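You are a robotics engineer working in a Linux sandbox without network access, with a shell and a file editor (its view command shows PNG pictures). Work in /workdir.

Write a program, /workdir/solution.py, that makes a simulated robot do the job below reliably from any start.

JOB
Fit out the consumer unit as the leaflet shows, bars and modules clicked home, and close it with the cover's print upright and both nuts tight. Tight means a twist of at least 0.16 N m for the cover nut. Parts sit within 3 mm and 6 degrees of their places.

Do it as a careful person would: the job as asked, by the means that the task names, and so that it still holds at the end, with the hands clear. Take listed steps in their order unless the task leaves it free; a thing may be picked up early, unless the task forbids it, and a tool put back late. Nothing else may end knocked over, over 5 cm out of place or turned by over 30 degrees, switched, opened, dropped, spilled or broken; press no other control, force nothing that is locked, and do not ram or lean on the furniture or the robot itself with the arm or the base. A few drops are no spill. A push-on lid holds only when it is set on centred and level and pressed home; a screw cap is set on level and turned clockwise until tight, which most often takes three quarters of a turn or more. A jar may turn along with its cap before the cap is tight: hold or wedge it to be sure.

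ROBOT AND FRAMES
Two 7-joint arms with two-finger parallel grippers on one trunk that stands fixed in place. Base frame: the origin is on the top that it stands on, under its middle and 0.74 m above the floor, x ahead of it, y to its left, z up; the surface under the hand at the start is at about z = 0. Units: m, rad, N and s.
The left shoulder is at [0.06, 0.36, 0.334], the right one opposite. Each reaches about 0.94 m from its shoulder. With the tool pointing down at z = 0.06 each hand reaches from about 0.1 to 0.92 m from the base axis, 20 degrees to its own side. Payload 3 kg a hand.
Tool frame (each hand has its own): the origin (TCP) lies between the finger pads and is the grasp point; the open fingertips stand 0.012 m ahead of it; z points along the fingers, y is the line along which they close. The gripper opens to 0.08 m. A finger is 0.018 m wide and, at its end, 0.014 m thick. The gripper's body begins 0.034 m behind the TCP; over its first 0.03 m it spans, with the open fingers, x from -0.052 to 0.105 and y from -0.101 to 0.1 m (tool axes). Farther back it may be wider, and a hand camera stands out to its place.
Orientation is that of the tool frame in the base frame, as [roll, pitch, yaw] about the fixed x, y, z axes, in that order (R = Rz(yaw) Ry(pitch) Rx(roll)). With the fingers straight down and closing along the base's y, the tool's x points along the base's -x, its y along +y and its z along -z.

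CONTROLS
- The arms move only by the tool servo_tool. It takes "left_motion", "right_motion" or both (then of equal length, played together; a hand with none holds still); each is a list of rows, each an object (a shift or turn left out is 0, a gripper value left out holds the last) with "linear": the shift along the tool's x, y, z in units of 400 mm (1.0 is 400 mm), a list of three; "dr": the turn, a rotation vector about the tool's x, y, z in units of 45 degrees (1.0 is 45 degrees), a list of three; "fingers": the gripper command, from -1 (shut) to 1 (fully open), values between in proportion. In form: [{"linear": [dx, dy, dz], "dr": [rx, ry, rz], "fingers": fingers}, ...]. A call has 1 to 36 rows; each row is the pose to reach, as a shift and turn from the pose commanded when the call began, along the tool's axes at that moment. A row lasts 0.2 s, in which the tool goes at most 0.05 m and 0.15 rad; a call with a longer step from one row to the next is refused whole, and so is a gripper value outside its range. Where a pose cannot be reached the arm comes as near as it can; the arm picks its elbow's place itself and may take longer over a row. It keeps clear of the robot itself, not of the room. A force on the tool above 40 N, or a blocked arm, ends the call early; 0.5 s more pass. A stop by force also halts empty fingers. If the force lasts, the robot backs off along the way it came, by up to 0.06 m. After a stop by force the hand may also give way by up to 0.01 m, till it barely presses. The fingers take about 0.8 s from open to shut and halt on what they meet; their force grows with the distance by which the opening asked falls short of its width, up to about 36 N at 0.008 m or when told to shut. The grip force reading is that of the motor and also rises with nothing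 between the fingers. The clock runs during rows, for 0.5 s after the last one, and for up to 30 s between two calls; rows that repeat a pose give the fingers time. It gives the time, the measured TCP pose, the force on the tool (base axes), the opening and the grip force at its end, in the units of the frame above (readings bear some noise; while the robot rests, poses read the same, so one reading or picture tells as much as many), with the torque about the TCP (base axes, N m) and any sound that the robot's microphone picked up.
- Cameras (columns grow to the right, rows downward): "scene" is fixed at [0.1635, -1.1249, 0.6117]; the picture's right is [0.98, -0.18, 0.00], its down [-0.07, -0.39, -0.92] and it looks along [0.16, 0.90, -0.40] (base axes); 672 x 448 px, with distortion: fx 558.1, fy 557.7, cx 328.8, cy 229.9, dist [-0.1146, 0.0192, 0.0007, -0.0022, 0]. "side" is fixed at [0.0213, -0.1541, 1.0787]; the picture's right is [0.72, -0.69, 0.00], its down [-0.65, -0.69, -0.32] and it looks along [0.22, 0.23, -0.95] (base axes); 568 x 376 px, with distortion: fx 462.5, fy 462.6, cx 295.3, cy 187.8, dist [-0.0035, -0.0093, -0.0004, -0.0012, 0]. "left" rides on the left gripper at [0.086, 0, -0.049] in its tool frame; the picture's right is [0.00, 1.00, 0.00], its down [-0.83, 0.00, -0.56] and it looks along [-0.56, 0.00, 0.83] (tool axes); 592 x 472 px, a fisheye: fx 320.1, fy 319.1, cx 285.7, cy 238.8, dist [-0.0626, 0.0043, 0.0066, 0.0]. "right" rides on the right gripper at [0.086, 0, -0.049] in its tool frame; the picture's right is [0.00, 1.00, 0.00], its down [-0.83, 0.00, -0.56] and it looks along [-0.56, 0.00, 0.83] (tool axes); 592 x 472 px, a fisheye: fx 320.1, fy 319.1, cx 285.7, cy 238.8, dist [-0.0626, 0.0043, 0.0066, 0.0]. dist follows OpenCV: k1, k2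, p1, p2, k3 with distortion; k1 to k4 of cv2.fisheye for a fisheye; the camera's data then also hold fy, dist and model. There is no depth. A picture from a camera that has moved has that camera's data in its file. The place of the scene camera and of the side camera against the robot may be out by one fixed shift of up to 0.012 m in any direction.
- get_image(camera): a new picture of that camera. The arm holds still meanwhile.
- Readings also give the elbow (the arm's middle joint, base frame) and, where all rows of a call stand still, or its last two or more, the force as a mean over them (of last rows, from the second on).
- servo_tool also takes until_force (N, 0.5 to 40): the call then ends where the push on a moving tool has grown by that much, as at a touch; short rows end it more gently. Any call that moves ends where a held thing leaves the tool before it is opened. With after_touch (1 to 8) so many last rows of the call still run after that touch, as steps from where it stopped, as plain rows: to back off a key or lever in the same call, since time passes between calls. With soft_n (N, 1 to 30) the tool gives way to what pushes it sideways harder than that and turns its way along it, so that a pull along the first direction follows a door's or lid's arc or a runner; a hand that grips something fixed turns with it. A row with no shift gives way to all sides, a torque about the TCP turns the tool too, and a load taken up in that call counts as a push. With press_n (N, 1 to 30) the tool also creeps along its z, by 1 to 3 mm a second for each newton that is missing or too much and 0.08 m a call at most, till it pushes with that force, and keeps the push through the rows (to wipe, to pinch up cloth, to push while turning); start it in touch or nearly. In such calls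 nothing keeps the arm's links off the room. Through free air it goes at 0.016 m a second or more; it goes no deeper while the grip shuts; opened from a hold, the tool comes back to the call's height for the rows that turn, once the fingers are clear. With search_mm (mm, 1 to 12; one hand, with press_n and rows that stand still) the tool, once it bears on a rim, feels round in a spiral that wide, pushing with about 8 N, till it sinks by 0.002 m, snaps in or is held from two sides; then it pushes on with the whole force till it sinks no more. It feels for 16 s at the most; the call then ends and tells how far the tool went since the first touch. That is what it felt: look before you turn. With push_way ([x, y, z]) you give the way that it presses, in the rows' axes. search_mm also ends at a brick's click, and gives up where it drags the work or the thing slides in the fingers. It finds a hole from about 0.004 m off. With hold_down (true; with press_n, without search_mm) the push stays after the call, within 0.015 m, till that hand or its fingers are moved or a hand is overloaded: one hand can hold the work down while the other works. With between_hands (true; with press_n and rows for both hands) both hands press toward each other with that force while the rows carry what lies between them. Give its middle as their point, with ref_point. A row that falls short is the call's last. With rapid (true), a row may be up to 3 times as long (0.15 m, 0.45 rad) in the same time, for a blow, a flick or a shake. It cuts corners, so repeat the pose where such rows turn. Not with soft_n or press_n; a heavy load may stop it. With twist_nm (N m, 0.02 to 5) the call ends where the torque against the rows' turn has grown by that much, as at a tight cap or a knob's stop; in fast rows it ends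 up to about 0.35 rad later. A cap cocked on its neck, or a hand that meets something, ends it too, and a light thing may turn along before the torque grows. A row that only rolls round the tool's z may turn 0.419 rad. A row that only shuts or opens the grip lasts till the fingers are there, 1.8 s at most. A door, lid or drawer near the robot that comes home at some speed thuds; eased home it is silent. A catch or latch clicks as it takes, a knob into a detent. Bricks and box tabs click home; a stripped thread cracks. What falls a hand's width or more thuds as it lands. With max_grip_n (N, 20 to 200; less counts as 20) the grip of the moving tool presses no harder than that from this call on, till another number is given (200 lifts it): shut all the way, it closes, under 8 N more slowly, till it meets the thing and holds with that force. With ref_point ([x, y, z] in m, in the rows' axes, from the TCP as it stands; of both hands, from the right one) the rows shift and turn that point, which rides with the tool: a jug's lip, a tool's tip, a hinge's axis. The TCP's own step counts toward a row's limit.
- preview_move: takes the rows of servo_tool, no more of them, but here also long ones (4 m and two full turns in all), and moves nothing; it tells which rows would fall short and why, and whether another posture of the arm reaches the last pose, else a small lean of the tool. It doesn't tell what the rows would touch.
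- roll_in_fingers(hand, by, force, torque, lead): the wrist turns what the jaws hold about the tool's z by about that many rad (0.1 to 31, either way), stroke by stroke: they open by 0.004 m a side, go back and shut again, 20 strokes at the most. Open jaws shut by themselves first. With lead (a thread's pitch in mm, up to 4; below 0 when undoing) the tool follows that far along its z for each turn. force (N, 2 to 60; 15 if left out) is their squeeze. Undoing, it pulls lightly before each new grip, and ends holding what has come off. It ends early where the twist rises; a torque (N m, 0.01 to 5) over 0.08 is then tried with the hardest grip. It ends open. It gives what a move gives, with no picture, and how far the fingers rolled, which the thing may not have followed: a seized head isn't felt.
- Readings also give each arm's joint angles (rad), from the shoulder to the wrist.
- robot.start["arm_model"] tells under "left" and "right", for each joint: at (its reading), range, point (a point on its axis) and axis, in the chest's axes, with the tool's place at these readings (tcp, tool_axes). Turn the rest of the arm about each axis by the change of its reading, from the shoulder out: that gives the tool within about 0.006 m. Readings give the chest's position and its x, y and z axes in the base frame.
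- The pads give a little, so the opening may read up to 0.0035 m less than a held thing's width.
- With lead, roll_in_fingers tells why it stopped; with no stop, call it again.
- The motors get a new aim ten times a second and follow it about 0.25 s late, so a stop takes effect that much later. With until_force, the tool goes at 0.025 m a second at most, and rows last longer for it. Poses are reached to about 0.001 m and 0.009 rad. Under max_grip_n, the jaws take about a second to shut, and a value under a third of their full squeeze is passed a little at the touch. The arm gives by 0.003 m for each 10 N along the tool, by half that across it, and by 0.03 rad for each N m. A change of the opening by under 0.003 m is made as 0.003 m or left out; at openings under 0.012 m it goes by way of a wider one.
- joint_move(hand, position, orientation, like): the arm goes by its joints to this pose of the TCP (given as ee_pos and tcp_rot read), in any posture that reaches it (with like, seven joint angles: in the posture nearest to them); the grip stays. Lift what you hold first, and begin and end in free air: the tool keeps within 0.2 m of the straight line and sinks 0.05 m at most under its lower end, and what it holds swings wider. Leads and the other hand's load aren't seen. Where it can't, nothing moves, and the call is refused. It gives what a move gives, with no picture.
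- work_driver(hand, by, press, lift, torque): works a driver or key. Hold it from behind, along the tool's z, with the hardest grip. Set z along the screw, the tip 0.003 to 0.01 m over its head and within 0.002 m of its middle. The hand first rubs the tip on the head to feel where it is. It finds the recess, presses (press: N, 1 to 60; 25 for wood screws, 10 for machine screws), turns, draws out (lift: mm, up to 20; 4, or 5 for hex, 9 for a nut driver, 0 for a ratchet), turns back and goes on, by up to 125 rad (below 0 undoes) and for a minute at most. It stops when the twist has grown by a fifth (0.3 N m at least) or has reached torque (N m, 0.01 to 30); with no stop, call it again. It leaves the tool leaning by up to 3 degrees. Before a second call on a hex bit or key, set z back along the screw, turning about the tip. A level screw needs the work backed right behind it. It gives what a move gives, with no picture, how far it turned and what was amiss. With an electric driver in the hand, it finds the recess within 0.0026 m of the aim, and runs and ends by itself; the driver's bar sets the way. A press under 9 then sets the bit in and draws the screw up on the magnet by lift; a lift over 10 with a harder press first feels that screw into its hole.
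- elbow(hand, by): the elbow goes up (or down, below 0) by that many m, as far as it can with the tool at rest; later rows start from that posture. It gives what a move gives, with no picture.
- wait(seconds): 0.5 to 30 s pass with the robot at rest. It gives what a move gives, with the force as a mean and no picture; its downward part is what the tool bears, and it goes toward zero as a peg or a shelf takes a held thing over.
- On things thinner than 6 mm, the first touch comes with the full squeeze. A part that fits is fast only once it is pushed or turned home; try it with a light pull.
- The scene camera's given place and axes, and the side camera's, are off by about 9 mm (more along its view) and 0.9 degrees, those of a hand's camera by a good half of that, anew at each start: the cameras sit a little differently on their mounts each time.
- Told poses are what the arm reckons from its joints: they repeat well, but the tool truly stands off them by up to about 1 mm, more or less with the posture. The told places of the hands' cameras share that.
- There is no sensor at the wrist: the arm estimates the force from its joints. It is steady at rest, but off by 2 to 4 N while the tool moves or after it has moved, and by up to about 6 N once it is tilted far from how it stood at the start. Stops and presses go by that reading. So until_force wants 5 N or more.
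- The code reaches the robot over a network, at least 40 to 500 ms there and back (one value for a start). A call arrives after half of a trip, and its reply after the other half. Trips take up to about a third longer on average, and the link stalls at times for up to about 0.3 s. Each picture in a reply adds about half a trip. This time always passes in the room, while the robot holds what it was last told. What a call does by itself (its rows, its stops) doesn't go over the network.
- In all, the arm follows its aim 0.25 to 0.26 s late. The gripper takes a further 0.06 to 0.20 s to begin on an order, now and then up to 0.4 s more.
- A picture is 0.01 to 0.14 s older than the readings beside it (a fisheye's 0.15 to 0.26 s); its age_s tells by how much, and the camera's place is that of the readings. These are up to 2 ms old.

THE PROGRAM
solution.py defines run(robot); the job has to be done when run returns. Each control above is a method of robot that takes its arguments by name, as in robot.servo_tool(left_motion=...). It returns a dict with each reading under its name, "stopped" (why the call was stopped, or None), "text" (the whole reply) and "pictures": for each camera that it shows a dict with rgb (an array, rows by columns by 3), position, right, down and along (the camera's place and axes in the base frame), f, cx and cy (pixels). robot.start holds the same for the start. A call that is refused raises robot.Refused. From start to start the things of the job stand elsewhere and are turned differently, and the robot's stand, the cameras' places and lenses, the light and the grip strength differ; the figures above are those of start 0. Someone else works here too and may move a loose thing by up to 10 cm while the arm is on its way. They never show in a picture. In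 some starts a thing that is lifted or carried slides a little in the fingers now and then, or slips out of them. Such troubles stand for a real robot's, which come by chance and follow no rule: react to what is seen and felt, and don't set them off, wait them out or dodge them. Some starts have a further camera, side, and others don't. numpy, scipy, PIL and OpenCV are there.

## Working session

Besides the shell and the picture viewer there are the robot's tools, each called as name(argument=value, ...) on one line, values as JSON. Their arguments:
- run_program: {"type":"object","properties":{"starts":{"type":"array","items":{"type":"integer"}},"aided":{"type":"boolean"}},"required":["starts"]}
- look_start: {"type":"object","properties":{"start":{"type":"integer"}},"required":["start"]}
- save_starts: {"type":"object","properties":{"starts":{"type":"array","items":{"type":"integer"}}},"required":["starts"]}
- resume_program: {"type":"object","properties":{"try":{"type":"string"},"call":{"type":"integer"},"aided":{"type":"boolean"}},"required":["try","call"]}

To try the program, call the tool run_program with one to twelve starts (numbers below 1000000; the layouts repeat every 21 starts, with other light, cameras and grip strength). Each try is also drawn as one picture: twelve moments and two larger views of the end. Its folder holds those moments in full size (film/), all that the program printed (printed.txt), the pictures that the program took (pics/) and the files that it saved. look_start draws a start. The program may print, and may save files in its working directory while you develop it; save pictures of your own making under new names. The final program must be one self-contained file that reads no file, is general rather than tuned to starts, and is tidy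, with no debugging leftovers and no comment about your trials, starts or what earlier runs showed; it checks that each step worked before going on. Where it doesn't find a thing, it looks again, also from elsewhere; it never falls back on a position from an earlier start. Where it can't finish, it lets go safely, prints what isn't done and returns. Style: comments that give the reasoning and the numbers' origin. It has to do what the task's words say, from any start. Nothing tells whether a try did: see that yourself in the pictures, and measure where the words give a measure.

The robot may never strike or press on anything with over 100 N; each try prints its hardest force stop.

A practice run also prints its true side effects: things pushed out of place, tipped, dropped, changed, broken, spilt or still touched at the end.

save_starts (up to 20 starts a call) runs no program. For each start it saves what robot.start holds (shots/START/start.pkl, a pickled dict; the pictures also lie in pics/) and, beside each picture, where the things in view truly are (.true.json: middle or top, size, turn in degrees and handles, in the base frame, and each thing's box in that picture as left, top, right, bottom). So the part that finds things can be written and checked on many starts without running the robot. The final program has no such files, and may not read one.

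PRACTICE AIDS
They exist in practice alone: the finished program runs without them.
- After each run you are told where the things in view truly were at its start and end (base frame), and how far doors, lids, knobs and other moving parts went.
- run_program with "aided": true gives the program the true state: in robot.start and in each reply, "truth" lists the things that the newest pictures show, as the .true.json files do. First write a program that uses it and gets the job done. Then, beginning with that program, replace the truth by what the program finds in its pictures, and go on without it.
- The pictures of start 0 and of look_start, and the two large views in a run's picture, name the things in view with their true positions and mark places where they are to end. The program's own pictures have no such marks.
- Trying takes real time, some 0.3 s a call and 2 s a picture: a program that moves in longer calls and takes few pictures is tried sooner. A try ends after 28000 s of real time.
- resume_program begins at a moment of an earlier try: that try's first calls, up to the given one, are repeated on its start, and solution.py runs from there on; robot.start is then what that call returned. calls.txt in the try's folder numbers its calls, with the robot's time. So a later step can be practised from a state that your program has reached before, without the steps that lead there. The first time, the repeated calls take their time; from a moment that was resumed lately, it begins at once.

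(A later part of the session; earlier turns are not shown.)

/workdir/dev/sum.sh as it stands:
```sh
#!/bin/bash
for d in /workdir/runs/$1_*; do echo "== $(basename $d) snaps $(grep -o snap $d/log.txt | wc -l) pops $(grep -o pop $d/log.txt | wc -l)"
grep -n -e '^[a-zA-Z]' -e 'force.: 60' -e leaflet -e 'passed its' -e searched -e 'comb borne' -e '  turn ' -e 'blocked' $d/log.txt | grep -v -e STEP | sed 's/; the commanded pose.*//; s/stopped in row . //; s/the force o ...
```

run_program(starts=[1,7,8,9], aided=true)

```text
start 1: the program ran to its end; ended at 1771 s after 981 calls; force stops 0; side effects: none; picture: runs/042_start1/film.png
truly, at the start (base frame, m): cable inlet middle [0.179, 0.039, 0.012], turned -79.0 degrees; cable inlet middle [0.204, -0.055, 0.012], turned -119.0 degrees; comb busbar middle [0.485, -0.22, 0.015], turned -90.0 degrees; consumer unit cover middle [0.379, 0.387, 0.028], turned -88.0 degrees; neutral bar middle [0.17, 0.242, 0.011], turned -56.0 degrees; earth bar middle [0.221, 0.338, 0.011], turned -115.0 degrees; red main switch middle [0.393, -0.284, 0.037], turned -80.0 degrees; yellow trip switch middle [0.396, -0.162, 0.037], turned -87.0 degrees; purple marked breaker middle [0.22, -0.301, 0.037], turned -81.0 degrees; blue marked breaker middle [0.184, -0.128, 0.037], turned -83.0 degrees; blue marked breaker middle [0.239, -0.354, 0.037], turned -84.0 degrees; black marked breaker middle [0.183, -0.242, 0.037], turned -92.0 degrees; green marked breaker middle [0.364, -0.444, 0.037], turned -91.0 degrees; green marked breaker middle [0.297, -0.143, 0.037], turned -117.0 degrees; stair timer module middle [0.385, -0.207, 0.035], turned -93.0 degrees; blank module middle [0.368, -0.344, 0.033], turned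 -98.0 degrees
truly, at the end (base frame, m): cable inlet middle [0.272, 0.11, 0.033], turned -90.0 degrees; cable inlet middle [0.272, -0.01, 0.033], turned -90.0 degrees; comb busbar middle [0.323, 0.049, 0.067], turned 90.0 degrees; consumer unit cover middle [0.36, 0.05, 0.073], turned -90.0 degrees; neutral bar middle [0.422, 0.11, 0.036], turned -90.0 degrees; earth bar middle [0.422, -0.01, 0.036], turned -90.0 degrees; red main switch middle [0.36, 0.149, 0.059], turned -90.0 degrees; yellow trip switch middle [0.36, 0.113, 0.059], turned -90.0 degrees; purple marked breaker middle [0.36, 0.086, 0.059], turned -90.0 degrees; blue marked breaker middle [0.36, 0.068, 0.059], turned -90.0 degrees; blue marked breaker middle [0.36, 0.05, 0.059], turned -90.0 degrees; black marked breaker middle [0.36, 0.032, 0.059], turned -90.0 degrees; green marked breaker middle [0.36, -0.004, 0.059], turned -90.0 degrees; green marked breaker middle [0.36, 0.014, 0.059], turned -90.0 degrees; stair timer module middle [0.36, -0.022, 0.057], turned -90.0 degrees; blank module middle [0.36, -0.04, 0.055], turned -90.0 degrees
done

start 7: the program ran to its end; ended at 1855 s after 989 calls; force stops 1, the hardest at 40 N; side effects: none; picture: runs/042_start7/film.png
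truly, at the start (base frame, m): cable inlet middle [0.165, 0.02, 0.012], turned -55.0 degrees; cable inlet middle [0.211, 0.028, 0.012], turned -93.0 degrees; comb busbar middle [0.485, -0.22, 0.015], turned -90.0 degrees; consumer unit cover middle [0.391, 0.407, 0.028], turned -87.0 degrees; neutral bar middle [0.257, 0.255, 0.011], turned -105.0 degrees; earth bar middle [0.173, 0.373, 0.011], turned -80.0 degrees; red main switch middle [0.386, -0.303, 0.037], turned -86.0 degrees; yellow trip switch middle [0.394, -0.146, 0.037], turned -67.0 degrees; purple marked breaker middle [0.226, -0.309, 0.037], turned -93.0 degrees; blue marked breaker middle [0.195, -0.093, 0.037], turned -121.0 degrees; blue marked breaker middle [0.285, -0.349, 0.037], turned -89.0 degrees; black marked breaker middle [0.146, -0.228, 0.037], turned -110.0 degrees; green marked breaker middle [0.251, -0.397, 0.037], turned -95.0 degrees; green marked breaker middle [0.25, -0.205, 0.037], turned -85.0 degrees; stair timer module middle [0.406, -0.249, 0.035], turned -76.0 degrees; blank module middle [0.408, -0.355, 0.033], turned -91.0 degrees
truly, at the end (base frame, m): cable inlet middle [0.271, -0.01, 0.033], turned -90.0 degrees; cable inlet middle [0.271, 0.11, 0.033], turned -90.0 degrees; comb busbar middle [0.324, 0.05, 0.067], turned 90.0 degrees; consumer unit cover middle [0.36, 0.05, 0.073], turned -90.0 degrees; neutral bar middle [0.422, 0.11, 0.036], turned -90.0 degrees; earth bar middle [0.422, -0.01, 0.036], turned -90.0 degrees; red main switch middle [0.36, 0.149, 0.059], turned -90.0 degrees; yellow trip switch middle [0.36, 0.113, 0.059], turned -90.0 degrees; purple marked breaker middle [0.36, 0.086, 0.059], turned -90.0 degrees; blue marked breaker middle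 [0.36, 0.05, 0.059], turned -90.0 degrees; blue marked breaker middle [0.36, 0.068, 0.059], turned -90.0 degrees; black marked breaker middle [0.36, 0.032, 0.059], turned -90.0 degrees; green marked breaker middle [0.36, -0.004, 0.059], turned -90.0 degrees; green marked breaker middle [0.36, 0.014, 0.059], turned -90.0 degrees; stair timer module middle [0.36, -0.022, 0.057], turned -90.0 degrees; blank module middle [0.36, -0.04, 0.055], turned -90.0 degrees
done

start 8: the program ran to its end; ended at 1843 s after 919 calls; force stops 0; side effects: none; picture: runs/042_start8/film.png
truly, at the start (base frame, m): cable inlet middle [0.181, 0.03, 0.012], turned -77.0 degrees; cable inlet middle [0.207, -0.084, 0.012], turned -114.0 degrees; comb busbar middle [0.485, -0.32, 0.015], turned -90.0 degrees; consumer unit cover middle [0.386, 0.335, 0.028], turned -91.0 degrees; neutral bar middle [0.202, 0.127, 0.011], turned -68.0 degrees; earth bar middle [0.139, 0.228, 0.011], turned -51.0 degrees; red main switch middle [0.41, -0.407, 0.037], turned -85.0 degrees; yellow trip switch middle [0.416, -0.244, 0.037], turned -110.0 degrees; purple marked breaker middle [0.227, -0.403, 0.037], turned -77.0 degrees; blue marked breaker middle [0.204, -0.184, 0.037], turned -63.0 degrees; blue marked breaker middle [0.29, -0.445, 0.037], turned -89.0 degrees; black marked breaker middle [0.163, -0.245, 0.037], turned -103.0 degrees; green marked breaker middle [0.238, -0.504, 0.037], turned -54.0 degrees; green marked breaker middle [0.22, -0.3, 0.037], turned -102.0 degrees; stair timer module middle [0.4, -0.307, 0.035], turned -79.0 degrees; blank module middle [0.402, -0.459, 0.033], turned -87.0 degrees
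truly, at the end (base frame, m): cable inlet middle [0.272, -0.11, 0.033], turned -90.0 degrees; cable inlet middle [0.272, 0.01, 0.033], turned -90.0 degrees; comb busbar middle [0.323, -0.051, 0.067], turned 90.0 degrees; consumer unit cover middle [0.36, -0.049, 0.073], turned -90.0 degrees; neutral bar middle [0.422, 0.01, 0.036], turned -90.0 degrees; earth bar middle [0.422, -0.11, 0.036], turned -90.0 degrees; red main switch middle [0.36, 0.049, 0.059], turned -90.0 degrees; yellow trip switch middle [0.36, 0.013, 0.059], turned -90.0 degrees; purple marked breaker middle [0.36, -0.014, 0.059], turned -90.0 degrees; blue marked breaker middle [0.36, -0.032, 0.059], turned -90.0 degrees; blue marked breaker middle [0.36, -0.05, 0.059], turned -90.0 degrees; black marked breaker middle [0.36, -0.068, 0.059], turned -90.0 degrees; green marked breaker middle [0.36, -0.086, 0.059], turned -90.0 degrees; green marked breaker middle [0.36, -0.104, 0.059], turned -90.0 degrees; stair timer module middle [0.36, -0.122, 0.057], turned -90.0 degrees; blank module middle [0.36, -0.14, 0.055], turned -90.0 degrees
done

start 9: the program ran to its end; ended at 2811 s after 1482 calls; force stops 0; side effects: none; picture: runs/042_start9/film.png
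truly, at the start (base frame, m): cable inlet middle [0.239, -0.076, 0.012], turned -119.0 degrees; cable inlet middle [0.176, -0.136, 0.012], turned -72.0 degrees; comb busbar middle [0.485, -0.37, 0.015], turned -90.0 degrees; consumer unit cover middle [0.386, 0.25, 0.028], turned -94.0 degrees; neutral bar middle [0.197, 0.132, 0.011], turned -95.0 degrees; earth bar middle [0.246, 0.209, 0.011], turned -81.0 degrees; red main switch middle [0.381, -0.436, 0.037], turned -90.0 degrees; yellow trip switch middle [0.376, -0.322, 0.037], turned -74.0 degrees; purple marked breaker middle [0.277, -0.443, 0.037], turned -93.0 degrees; blue marked breaker middle [0.199, -0.273, 0.037], turned -73.0 degrees; blue marked breaker middle [0.176, -0.449, 0.037], turned -81.0 degrees; black marked breaker middle [0.225, -0.399, 0.037], turned -99.0 degrees; green marked breaker middle [0.207, -0.505, 0.037], turned -90.0 degrees; green marked breaker middle [0.222, -0.345, 0.037], turned -86.0 degrees; stair timer module middle [0.382, -0.381, 0.035], turned -92.0 degrees; blank module middle [0.349, -0.488, 0.033], turned -77.0 degrees
truly, at the end (base frame, m): comb busbar middle [0.323, -0.101, 0.067], turned 90.0 degrees; consumer unit cover middle [0.36, -0.1, 0.073], turned -90.0 degrees; neutral bar middle [0.422, -0.04, 0.036], turned -90.0 degrees; earth bar middle [0.422, -0.16, 0.036], turned -90.0 degrees; red main switch middle [0.36, -0.001, 0.059], turned -90.0 degrees; yellow trip switch middle [0.36, -0.037, 0.059], turned -90.0 degrees; purple marked breaker middle [0.36, -0.064, 0.059], turned -90.0 degrees; blue marked breaker middle [0.36, -0.082, 0.059], turned -90.0 degrees; blue marked breaker middle [0.36, -0.1, 0.059], turned -90.0 degrees; black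 marked breaker middle [0.36, -0.118, 0.059], turned -90.0 degrees; green marked breaker middle [0.36, -0.136, 0.059], turned -90.0 degrees; green marked breaker middle [0.36, -0.154, 0.059], turned -90.0 degrees; stair timer module middle [0.36, -0.172, 0.057], turned -90.0 degrees; blank module middle [0.36, -0.208, 0.055], turned -90.0 degrees; blank module middle [0.36, -0.19, 0.055], turned -90.0 degrees; cover nut middle [0.36, 0.033, 0.092], turned -23.0 degrees
done
```

```bash
cd /workdir; dev/sum.sh 042
```

```text
== 042_start1 snaps 13 pops 0
1:   leaflet 0.69 5.4 21.1 0.1 0 -0 -56
2:   leaflet 1.00 8.1 25.8 0.0 1 -0 -87
50:inlet: the fingers did not close on the inlet as they should
53:inlet: the left arm cannot bring the inlet there in this grasp
314:   comb borne -0.4 [-0.4  0.3 -0.5] [-0.13 -0.07 -0.05] -0.2 0.5 0.0 4 -1 -2
360:   rolled {'by': 0.6, 'lead': 0.1, 'force': 60, 'torque': 0.24} [359.7 -83.3 109.4] yaw -91.5 tilt 0.1 0.0292 
384:   rolled {'by': 0.6, 'lead': 0.1, 'force': 60, 'torque': 0.24} [359.8 184.1 109.3] yaw -91.0 tilt 0.2 0.0292 
== 042_start7 snaps 13 pops 0
1:   leaflet 0.99 -1.5 6.2 0.1 1 -0 -85
2:   leaflet 0.95 -0.4 8.7 0.2 1 -1 -83
110:   [470] servo r 360.3 113.2 80.6 F 1 -3 -3 w44.8 snap  limit at 40 N 
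140:blue: the fingers did not close on the blue as they should
144:blue: the fingers did not close on the blue as they should
322:   comb borne 1.0 [ 1.1  0.8 -0.7] [ 0.01  0.03 -0.02] -0.0 0.6 0.1 -1 -1 2
365:   rolled {'by': 0.6, 'lead': 0.1, 'force': 60, 'torque': 0.24} [360.2 -85.  109.6] yaw -92.9 tilt 0.2 0.0296 
390:   rolled {'by': 0.6, 'lead': 0.1, 'force': 60, 'torque': 0.24} [360.6 184.1 109.8] yaw -107.1 tilt 0.1 0.0296 
392:   rolled {'by': 0.6, 'lead': 0.1, 'force': 60, 'torque': 0.24} [360.3 183.8 102. ] yaw -82.9 tilt 0.2 0.0308 
== 042_start8 snaps 14 pops 1
1:   leaflet 1.00 -17.2 21.2 -0.0 1 0 11
2:   leaflet 0.93 -16.9 21.1 -0.5 -1 1 15
302:   comb borne 0.2 [-1.6 -2.1  2.1] [ 0.22 -0.19  0.07] -0.1 0.0 -0.2 4 3 4
346:   rolled {'by': 0.6, 'lead': 0.1, 'force': 60, 'torque': 0.24} [ 360.  -182.7  110.1] yaw -115.1 tilt 0.2 0.0295 
348:   rolled {'by': 0.6, 'lead': 0.1, 'force': 60, 'torque': 0.24} [ 359.9 -182.8  102.4] yaw -101.3 tilt 0.2 0.0308 
374:   rolled {'by': 0.6, 'lead': 0.1, 'force': 60, 'torque': 0.24} [360.   85.6 109.8] yaw -103.5 tilt 0.3 0.0305 
== 042_start9 snaps 16 pops 3
1:   leaflet 1.00 -8.1 64.9 0.1 -0 -0 -40
2:   leaflet 0.93 -6.4 67.3 0.3 -0 -2 -40
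25:earth: the fingers did not close on the earth as they should
206:green: (right hand): the held thing left the tool
211:green: (right hand): the held thing left the tool
218:   turn green right cost 39 left 0 w 0.045 [ 198.  -570.3   17.8] yaw 96.8 tilt 45.0 -> [ 209.  -150.    63.5] yaw -0.0 tilt 45.0 
221:green: stopped (right hand): the held thing left the tool
224:   turn green left cost 93 left 1 w 0.067 [ 312.8 -264.9   52.8] yaw -90.0 tilt 8.4 -> [ 147.  -129.    17.8] yaw -90.0 tilt 30.0 
232:   turn green left cost 79 left 1 w 0.061 [ 149.  -147.5   17.9] yaw 89.2 tilt 0.0 -> [200.  153.   17.8] yaw 90.0 tilt 0.0 
238:   turn green left cost 79 left 1 w 0.061 [199.9 151.7  17.8] yaw 89.6 tilt 0.1 -> [200.  153.   17.8] yaw 90.0 tilt 0.0 
244:   turn green left cost 79 left 1 w 0.061 [199.9 153.2  17.8] yaw 90.1 tilt 0.0 -> [200.  153.   17.8] yaw 90.0 tilt 0.0 
249:   turn green left cost 79 left 1 w 0.061 [199.2 153.5  18. ] yaw 90.1 tilt 0.0 -> [200.  153.   17.8] yaw 90.0 tilt 0.0 
254:   turn green left cost 79 left 1 w 0.061 [199.8 152.5  18. ] yaw 90.0 tilt 0.0 -> [200.  153.   17.8] yaw 90.0 tilt 0.0 
260:   turn green left cost 79 left 1 w 0.061 [200.7 153.6  17.7] yaw 90.0 tilt 0.1 -> [200.  153.   17.8] yaw 90.0 tilt 0.0 
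264:green: (left hand): the held thing left the tool
267:   turn green left cost 72 left 0 w 0.045 [198.  161.7  26.7] yaw -161.7 tilt 45.0 -> [200.  132.   54.5] yaw -90.0 tilt 45.0 
270:green: stopped (left hand): the held thing left the tool
275:green: stopped (right hand): the held thing left the tool
370:   comb borne 2.8 [-0.7  1.9  2.4] [-0.34 -0.17  0.15] 0.4 0.2 -0.6 -3 3 -2
372:   comb borne 1.3 [-1.   5.4  1. ] [-0.21 -0.31  0.2 ] 1.4 0.4 -0.5 -1 2 -4
420:   rolled {'by': 0.6, 'lead': 0.1, 'force': 60, 'torque': 0.24} [ 360.1 -233.8  109.6] yaw -98.5 tilt 0.1 0.0304 
447:   rolled {'by': 0.6, 'lead': 0.1, 'force': 60, 'torque': 0.24} [360.5  33.7 108.8] yaw -97.8 tilt 0.2 0.0292 
```

```bash
cd /workdir; sed -n 44,66p runs/042_start1/log.txt | cut -c1-150; echo; sed -n '98,112p;134,152p' runs/042_start7/log.txt | cut -c1-150; echo; sed -n '20,29p' runs/042_start9/log.txt | cut -c1-150
```

```text
   [252] servo r 421.9 -9.7 42.1 F -4 -2 15 w13.3 snap 
   pressed True -0.4 -0.1 0.1 1 -2 -4
== checkpoint 1 after call 162 clock 257 cpu 86
STEP 2 inlet
   choice right cost 17 q [ 1.1 -0.2  0.   2.9  0.   0.4 -3.1] [203.7 -55.3  24.1] yaw 60.0 tilt 0.0 
   v30   sight inlet 0.92 0.1 -0.2 0.0 -0 -0 8
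inlet: the fingers did not close on the inlet as they should
   v31   v32   v33   shift inlet left cost 33 [178.1  39.1  24. ] yaw 11.4 tilt 0.0 [200.  150.   -0.9] yaw -90.0 tilt 0.0 
   v34   sight inlet 0.95 -0.0 0.4 0.0 0 -0 34
inlet: the left arm cannot bring the inlet there in this grasp
   [328] servo l 200.3 74.4 24.1 F -2 -2 2 w30.3  touch
   choice right cost 13 q [ 1.1  0.1  0.1  2.5 -0.   0.5 -0.3] [200.   75.   23.1] yaw -90.0 tilt 0.0 
   v35   sight inlet 0.93 0.5 -0.1 0.0 0 -0 -30
   v36   held inlet 1.00 -0.2 0.1 -0.2 -0 -0 0
   slid inlet 1.00 -0.3 0.2 -0.4 -0 -6 0
   unit 0.88 0.4 0.1 -0.1 -0 -1 -0
   v37   held inlet 0.96 -0.1 -0.0 -0.1 0 -0 -0
   slid inlet 0.96 0.6 -0.0 -0.9 0 3 -0
   unit 0.95 0.2 0.1 0.5 1 0 -1
   touch 0 0 -0.0 0.4 -0.9 -0 0 -4
   v38   unit 0.90 0.3 0.3 -0.1 0 -2 -0
   placed 0.98 0.5 -0.1 -0.2 0 0 -2
== checkpoint 2 after call 236 clock 374 cpu 97

   slid yellow 0.99 0.2 -0.3 0.0 -2 -7 0
   unit 0.94 0.1 -0.1 0.3 -0 -1 -0
   touch 2.5 0 1.1 0.4 1.1 0 -1 3
   [462] servo r 360.9 112.7 83.2 F 0 -7 -3 w44.8  
   [463] servo r 360.9 112.7 83.2 F 0 -7 -3 w44.8  
   [464] servo r 360.9 112.9 83.2 F 0 -7 -3 w44.8  
   beside lag 1.6 0.8 0.2 1.4 -4 -10 2
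   [465] servo r 361.0 113.2 83.4 F 1 -5 -3 w44.8  
   [466] servo r 361.1 113.1 82.5 F -1 -6 7 w44.8  
   [467] servo r 361.1 113.0 82.5 F -1 -6 9 w44.8  
   [468] servo r 361.0 113.1 82.4 F -1 -7 13 w44.8  
   [469] servo r 361.3 113.6 82.3 F -1 -9 17 w44.8  
   [470] servo r 360.3 113.2 80.6 F 1 -3 -3 w44.8 snap the force on the tool passed its limit at 40 N (the readings are from 
   pressed True 0.5 -0.5 -1.2 -6 -11 2
   [471] servo r 360.3 113.2 80.6 F 2 -2 -7 w44.8  
   pressed True 0.7 0.0 -0.3 1 -7 3
== checkpoint 6 after call 376 clock 586 cpu 116
STEP 7 blue
   choice left cost 23 q [ 1.   0.2  0.3  2.3 -0.1  0.7 -0.7] [193.2 -95.4  59.5] yaw 59.2 tilt 0.0 
   v50   sight blue 0.86 -0.1 0.4 -0.2 0 -0 2
   [610] servo l 197.1 -105.8 78.4 F 0 1 2 w57.0  touch
blue: the fingers did not close on the blue as they should
   v51   v52   v53   choice left cost 38 q [ 0.8  0.4  0.6  2.1 -0.4  1.  -0.5] [191.7 -95.5  61.3] yaw 58.9 tilt 15.0 
   v54   sight blue 0.88 0.1 0.8 -0.1 0 0 6
   [662] servo l 194.5 -104.8 77.5 F -1 0 0 w57.0  touch
blue: the fingers did not close on the blue as they should
   v55   v56   v57   shift blue left cost 34 [ 284.8 -349.7   61.5] yaw 91.5 tilt 15.0 [ 275. -275.    0.] yaw -90.1 tilt 0.0 
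   v58   sight blue 0.99 -0.1 0.2 -0.2 -1 -1 -2
   [724] servo l 274.8 -276.1 61.2 F 0 0 1 w44.8  touch
   choice left cost 19 q [ 1.1  0.6  0.2  1.7 -0.1  0.9 -0.3] [ 275.  -278.    59.5] yaw 89.9 tilt 0.0 
   v59   sight blue 0.94 -0.5 0.1 -0.1 -0 -0 -7
   v60   held blue 0.91 -0.0 0.1 -0.0 -0 -0 -0
   slid blue 0.92 0.1 0.1 -0.2 -1 -4 -1
   unit 0.88 -0.2 -0.2 -0.1 -0 -0 0

   pressed True -0.1 0.7 -0.4 -1 5 -1
== checkpoint 0 after call 103 clock 177 cpu 80
STEP 1 earth
   choice left cost 32 q [ 1.  -0.2 -0.2  2.9 -0.4  0.9 -0.3] [245.  209.1  19.5] yaw 99.4 tilt 30.0 
   v25   sight earth 1.00 -0.1 0.8 -0.0 0 0 -5
earth: the fingers did not close on the earth as they should
   v26   v27   v28   v29   sight earth 0.75 0.4 1.9 -0.2 1 -0 -25
   tow right [202.9 263.8  36.2] yaw -171.2 tilt 19.9 -> [219.2 236.2  36.2] yaw -156.2 tilt 19.9 
   [239] servo r 203.1 264.1 36.7 F 0 3 2 w0.0  touch
   choice right cost 35 q [ 1.   0.5  0.3  2.   0.   0.4 -0.7] [210.6 265.3  18.4] yaw -66.3 tilt 15.0 
```

```bash
cd /workdir && sed -n '200,284p' runs/042_start9/log.txt | cut -c1-140; cat src/i_turn.py
```

```text
   pressed True 0.6 0.0 0.2 -1 -21 0
== checkpoint 9 after call 586 clock 884 cpu 152
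STEP 10 green
   shift green right cost 72 [ 222.  -344.7   58. ] yaw -176.5 tilt 45.0 [ 350. -325.    0.] yaw -90.0 tilt 0.0 
   v64   sight green 1.00 -0.2 0.5 -0.0 -0 -0 4
   [912] servo r 222.3 -345.2 120.2 F 0 3 -2 w0.0  the held thing left the tool; the commanded pose is now the measured o
green: stopped in row 5 (right hand): the held thing left the tool; the commanded pose is now the measured one
   v65   v66   v67   check nut 0.61 -0.2 0.4 0.0 -0 -0 -52
   shift green right cost 35 [ 206.6 -512.6   62.2] yaw 90.2 tilt 45.0 [ 400. -425.    0.] yaw -90.0 tilt 0.0 
   v68   sight green 0.91 0.3 -0.1 -0.0 0 0 -2
   [942] servo r 206.2 -512.6 123.0 F 2 3 -4 w3.2  the held thing left the tool; the commanded pose is now the measured o
green: stopped in row 5 (right hand): the held thing left the tool; the commanded pose is now the measured one
   v69   v70   v71   suspects 0.20 [ 0.36 -0.1   0.04] 0.57 [ 0.19 -0.54  0.01] 
   v72   !! joint_move was refused: it found no way there; nothing moved
   !! joint_move was refused: it found no way there; nothing moved
   !! joint_move was refused: it found no way there; nothing moved
   !! joint_move was refused: it found no way there; nothing moved
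   v73   v74   v75   examine green 1.63 0.90 [ 0.195 -0.543  0.009] [-1.  0. -0.] 
   turn green right cost 39 left 0 w 0.045 [ 198.  -570.3   17.8] yaw 96.8 tilt 45.0 -> [ 209.  -150.    63.5] yaw -0.0 tilt 45.0 
   v76   sight green 1.00 -0.0 0.2 0.2 0 0 0
   [1012] joint r 386.2 -306.5 235.0 F 0 3 -3 w0.0 thud the held thing left the tool; the commanded pose is now the measured o
green: stopped (right hand): the held thing left the tool; the commanded pose is now the measured one
   v77   v78   v79   suspects 0.20 [ 0.36 -0.1   0.04] 0.58 [ 0.3  -0.28  0.01] 
   v80   v81   v82   v83   v84   examine green 1.47 0.94 [ 0.316 -0.276  0.033] [-0.78  0.62  0.  ] 
   turn green left cost 93 left 1 w 0.067 [ 312.8 -264.9   52.8] yaw -90.0 tilt 8.4 -> [ 147.  -129.    17.8] yaw -90.0 tilt 30.0 
   v85   sight green 1.00 -0.2 -0.2 0.0 -12 10 -0
   !! joint_move was refused: it found no way there; nothing moved
   !! joint_move was refused: it found no way there; nothing moved
   !! joint_move was refused: it found no way there; nothing moved
   [1114] servo l 146.5 -128.2 18.4 F 2 -2 3 w65.6  touch
   v86   v87   v88   suspects 0.20 [ 0.36 -0.1   0.04] 0.59 [ 0.14 -0.15  0.01] 
   v89   v90   v91   v92   v93   examine green 1.73 0.98 [ 0.149 -0.15   0.009] [-1.  0. -0.] 
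   turn green left cost 79 left 1 w 0.061 [ 149.  -147.5   17.9] yaw 89.2 tilt 0.0 -> [200.  153.   17.8] yaw 90.0 tilt 0.0 
   v94   sight green 1.00 0.2 0.2 -0.4 -15 0 0
   !! joint_move was refused: it found no way there; nothing moved
   [1228] servo l 199.7 152.2 17.7 F 1 0 1 w60.4  touch
   v95   v96   v97   suspects 0.20 [ 0.36 -0.1   0.04] 0.61 [0.19 0.15 0.01] 0.16 [0.33 0.24 0.05] 
   v98   v99   v100   v101   v102   examine green 1.74 0.97 [0.2   0.149 0.009] [-1.    0.01 -0.  ] 
   turn green left cost 79 left 1 w 0.061 [199.9 151.7  17.8] yaw 89.6 tilt 0.1 -> [200.  153.   17.8] yaw 90.0 tilt 0.0 
   v103   sight green 0.98 0.4 -0.5 -0.1 -4 0 1
   [1320] servo l 199.9 151.2 17.4 F 5 -2 6 w60.4  
   [1328] servo l 199.9 152.5 17.4 F 1 0 1 w60.4  touch
   v104   v105   v106   suspects 0.20 [ 0.36 -0.1   0.04] 0.60 [0.19 0.15 0.01] 0.15 [0.33 0.24 0.05] 
   v107   v108   v109   v110   v111   examine green 1.74 0.97 [0.2   0.15  0.009] [-1.    0.01 -0.  ] 
   turn green left cost 79 left 1 w 0.061 [199.9 153.2  17.8] yaw 90.1 tilt 0.0 -> [200.  153.   17.8] yaw 90.0 tilt 0.0 
   v112   sight green 0.97 0.2 -0.4 0.0 9 -0 1
   [1429] servo l 200.5 152.0 17.7 F 2 -1 3 w60.4  touch
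   v113   v114   v115   suspects 0.20 [ 0.36 -0.1   0.04] 0.60 [0.19 0.15 0.01] 0.16 [0.33 0.24 0.05] 
   v116   v117   v118   v119   v120   examine green 1.73 0.97 [0.199 0.151 0.009] [-1.  0.  0.] 
   turn green left cost 79 left 1 w 0.061 [199.2 153.5  18. ] yaw 90.1 tilt 0.0 -> [200.  153.   17.8] yaw 90.0 tilt 0.0 
   v121   sight green 0.98 0.2 -0.3 0.1 3 -0 1
   [1529] servo l 199.5 151.8 17.9 F 4 -2 1 w60.4  touch
   v122   v123   v124   suspects 0.20 [ 0.36 -0.1   0.04] 0.59 [0.19 0.15 0.01] 0.14 [0.33 0.24 0.05] 
   v125   v126   v127   v128   v129   examine green 1.73 0.97 [0.2   0.15  0.009] [-1.  0.  0.] 
   turn green left cost 79 left 1 w 0.061 [199.8 152.5  18. ] yaw 90.0 tilt 0.0 -> [200.  153.   17.8] yaw 90.0 tilt 0.0 
   v130   sight green 0.97 -0.0 -0.5 0.2 -0 0 -0
   [1628] servo l 201.0 153.1 18.8 F 2 0 2 w60.4  touch
   [1629] servo l 201.0 152.7 18.7 F 3 0 8 w60.4  
   v131   v132   v133   suspects 0.20 [ 0.36 -0.1   0.04] 0.58 [0.19 0.15 0.01] 0.14 [0.33 0.24 0.05] 
   v134   v135   v136   v137   v138   examine green 1.74 0.98 [0.201 0.151 0.009] [-1.  0.  0.] 
   turn green left cost 79 left 1 w 0.061 [200.7 153.6  17.7] yaw 90.0 tilt 0.1 -> [200.  153.   17.8] yaw 90.0 tilt 0.0 
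   v139   sight green 0.98 0.1 -0.3 0.2 6 -0 1
   [1720] servo l 201.7 153.3 17.8 F 4 -1 6 w60.4  
   [1723] servo l 201.1 153.4 122.8 F 2 0 3 w30.8  the held thing left the tool; the commanded pose is now the measured o
green: stopped in row 7 (left hand): the held thing left the tool; the commanded pose is now the measured one
   v140   v141   v142   suspects 0.20 [ 0.36 -0.1   0.04] 0.59 [0.17 0.15 0.01] 0.15 [0.33 0.24 0.05] 
   v143   v144   v145   v146   v147   examine green 1.56 0.92 [0.181 0.156 0.009] [-1.  0.  0.] 
   turn green left cost 72 left 0 w 0.045 [198.  161.7  26.7] yaw -161.7 tilt 45.0 -> [200.  132.   54.5] yaw -90.0 tilt 45.0 
   v148   sight green 1.00 -0.1 0.0 0.4 -2 0 0
   [1822] joint l 200.5 131.8 160.2 F 2 -1 3 w0.0 thud the held thing left the tool; the commanded pose is now the measured o
green: stopped (left hand): the held thing left the tool; the commanded pose is now the measured one
   v149   v150   v151   check cover 0.96 -1.3 5.1 -0.1 1 -0 27
   choice right cost 24 q [ 1.3  0.2  0.   2.2  0.   0.7 -3.3] [218.2 166.7  59.5] yaw 82.0 tilt 0.0 
   v152   sight green 0.92 0.3 -0.7 -0.1 0 -0 -0
   [1865] joint r 263.9 135.6 177.0 F 1 3 -2 w0.0 thud the held thing left the tool; the commanded pose is now the measured o
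green: stopped (right hand): the held thing left the tool; the commanded pose is now the measured one
   v153   v154   v155   choice right cost 23 q [ 1.2  0.2  0.   2.2  0.   0.7 -3.1] [249.  150.4  59.6] yaw 70.0 tilt 0.0 
   v156   sight green 0.91 -0.1 -0.3 -0.2 0 0 -7
   v157   held green 0.97 -0.2 0.2 -0.2 -0 -1 -0
   slid green 0.96 -0.7 0.5 0.1 -0 -4 -0
   unit 0.88 -0.1 -0.1 -0.3 0 -0 -1
   v158   held green 0.97 -0.0 -0.1 0.1 -0 -1 0
   slid green 0.99 -0.0 -0.1 -0.0 -0 -13 -0
   unit 0.93 -0.2 -0.3 -0.2 -0 1 0
   [1935] servo r 360.1 -141.0 82.8 F -1 4 1 w44.8  touch


# ---------------------------------------------------------------- standing up what has fallen

@functools.lru_cache
def pinches(kind):
    """Every way to close the jaws on two parallel faces of a thing: tool poses, widths, and the areas that the pads get."""
    shape, found = SHAPES[kind], []
    pad = np.array(list(itertools.product(range(-8, 9, 2), range(-7, 12, 2))))
    finger = np.array(list(itertools.product(np.arange(-10.5, 11, 3), np.arange(-22.5, 14, 3))))
    for axis in range(3):
        # The thing's near and far surfaces along the closing axis, on a 1 mm grid across it.
        frame = np.roll(np.eye(3), axis - 1, axis=0)
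        half = np.abs(frame.T) @ shape.size / 2 / MM
        x, z = np.meshgrid(np.arange(-100, 101), np.arange(-100, 101), indexing='ij')
        starts = shape.centre + np.c_[x.ravel(), 0 * x.ravel(), z.ravel()] * MM @ frame.T
        faces = [1 - shape.cast(starts + s * frame[:, 1], np.tile(-s * frame[:, 1], (len(starts), 1)))[0].reshape(x.shape) for s in (1, -1)]
        places = np.array(list(itertools.product(*(np.r_[-np.arange(3, h + 10, 3), np.arange(0, h + 10, 3)] for h in half[[0, 2]]))))
        for R in turn(1, np.arange(0, 360, 15) * DEG):
            under = [np.round(places[:, None] + part @ R[::2, ::2].T).astype(int) + 100 for part in (pad, finger)]
            pads, fingers = ([face[spots[..., 0], spots[..., 1]] for face in faces] for spots in under)
            outer = [np.maximum(p.max(axis=1), f.max(axis=1)) for p, f in zip(pads, fingers)]
            touch = [p > o[:, None] - 0.4 * MM for p, o in zip(pads, outer)]
            # Pads that bear on different spots would twist the thing out.
            area = np.minimum(np.minimum(*(t.sum(axis=1) for t in touch)), 3 * (touch[0] & touch[1]).sum(axis=1) + 6) * 4
            width = outer[0] + outer[1]
            for i in np.flatnonzero((area >= 12) & (width < 0.069) & (width > 0.006)):
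                middle = shape.centre + frame @ (places[i, 0] * MM, (outer[0][i] - outer[1][i]) / 2, places[i, 1] * MM)
                found += [(pose(middle, frame @ R @ turn(2, flip)), width[i], area[i]) for flip in (0, np.pi)]
    return [np.array(column) for column in zip(*found)]


def over_table(tools, openings):
    """How far the hand is above the table: the corners of its fingertips exactly, the rest less 3 mm to spare."""
    tips = tools[:, 2, 3] + 0.012 * tools[:, 2, 2] - 0.009 * np.abs(tools[:, 2, 0]) - (openings / 2 + 0.014) * np.abs(tools[:, 2, 1])
    body = carry_balls(tools[:, :3, :3], tools[:, :3, 3], balls(HAND_BALLS))
    return np.minimum(tips, (body[..., 2] - body[..., 3]).min(axis=1) - 0.003)


def resting_poses(kind):
    """(turnings still needed, pose) for the ways in which a thing may be set down. The comb does not stand on its teeth."""
    return sorted(((TURNINGS[kind][i], SHAPES[kind].resting(FACES[i])) for i in range(kind == 'comb', 5) if TURNINGS[kind][i] < 3),
                  key=lambda rest: rest[0])


def turnings(cell, thing, T, most=2):
    """Yields, best first, (choice, turnings left, resting pose): how to take a thing that lies at T, and how it can be
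    set down in that grasp. Leaning one way to take it and the other way to set it down turns it by a quarter."""
    G, width, area = pinches(thing.kind)
    tools, opening = T @ G, np.minimum(width + 0.014, OPEN)
    lean, roll = np.arccos(np.clip(-tools[:, 2, 2], -1, 1)) / DEG, np.arcsin(np.abs(tools[:, 2, 1]).clip(0, 1)) / DEG
    usable = np.flatnonzero((lean < 62) & (roll < 40) & (over_table(tools, opening) > 0.0012))
    # A thing droops where its weight has a long lever on a small patch of the pads.
    lever = np.linalg.norm((tools[:, :3, 3] - apply(T, thing.shape.centre))[:, :2], axis=1) / MM
    cost = 0.25 * lean + 0.3 * roll + (100 + 4 * lever) / np.sqrt(np.minimum(area, 200))
    solids, own = cell.solids(without=thing), thing.shape.solids(T)
    near = [s for s in solids[1:] if box_gap(np.r_[T[:3, 3], 0.26][None], [s]) < 0] + own
    for part in np.array_split(usable, len(usable) // 200 + 1):
        for size in np.unique(opening[part].round(3)):
            same = part[opening[part].round(3) == size]
            gap = hand_gap(tools[same], size, near) / MM
            cost[same] += np.where(gap > 0.7, 4 * np.clip(5 - gap, 0, 5), np.inf)
    options = []
    for left, rest in resting_poses(thing.kind):
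        there = rest @ G[usable]
        fits = (np.abs(there[:, 2, 1]) < 0.01) & (there[:, 2, 2] < 0.01) & (over_table(there, opening[usable]) > 0.002)
        totals = cost[usable] + 70 * left + 0.25 * np.arccos(np.clip(-there[:, 2, 2], -1, 1)) / DEG
        options += [(total, i, left, rest) for total, i in zip(totals[fits], usable[fits]) if np.isfinite(total) and left <= most]
    tried = collections.Counter()
    for total, i, left, rest in sorted(options, key=lambda o: o[0]):
        for arm in sorted(cell.arms, key=lambda arm: np.linalg.norm(arm.chain.shoulder - T[:3, 3])):
            key = arm.side, G[i, :3, :3].round(2).tobytes(), left
            tried[key] += 1
            if tried[key] in (1, 6):
                grasp = Grasp(cost[i], G[i], width[i], opening[i])
                way = access(arm, tools[i], opening[i], solids, thing.shape.wire(grasp.held), 0.0005, own=own)
                if way:
                    tried[key] = 6
                    yield Choice(total, arm, grasp, way), left, rest
```

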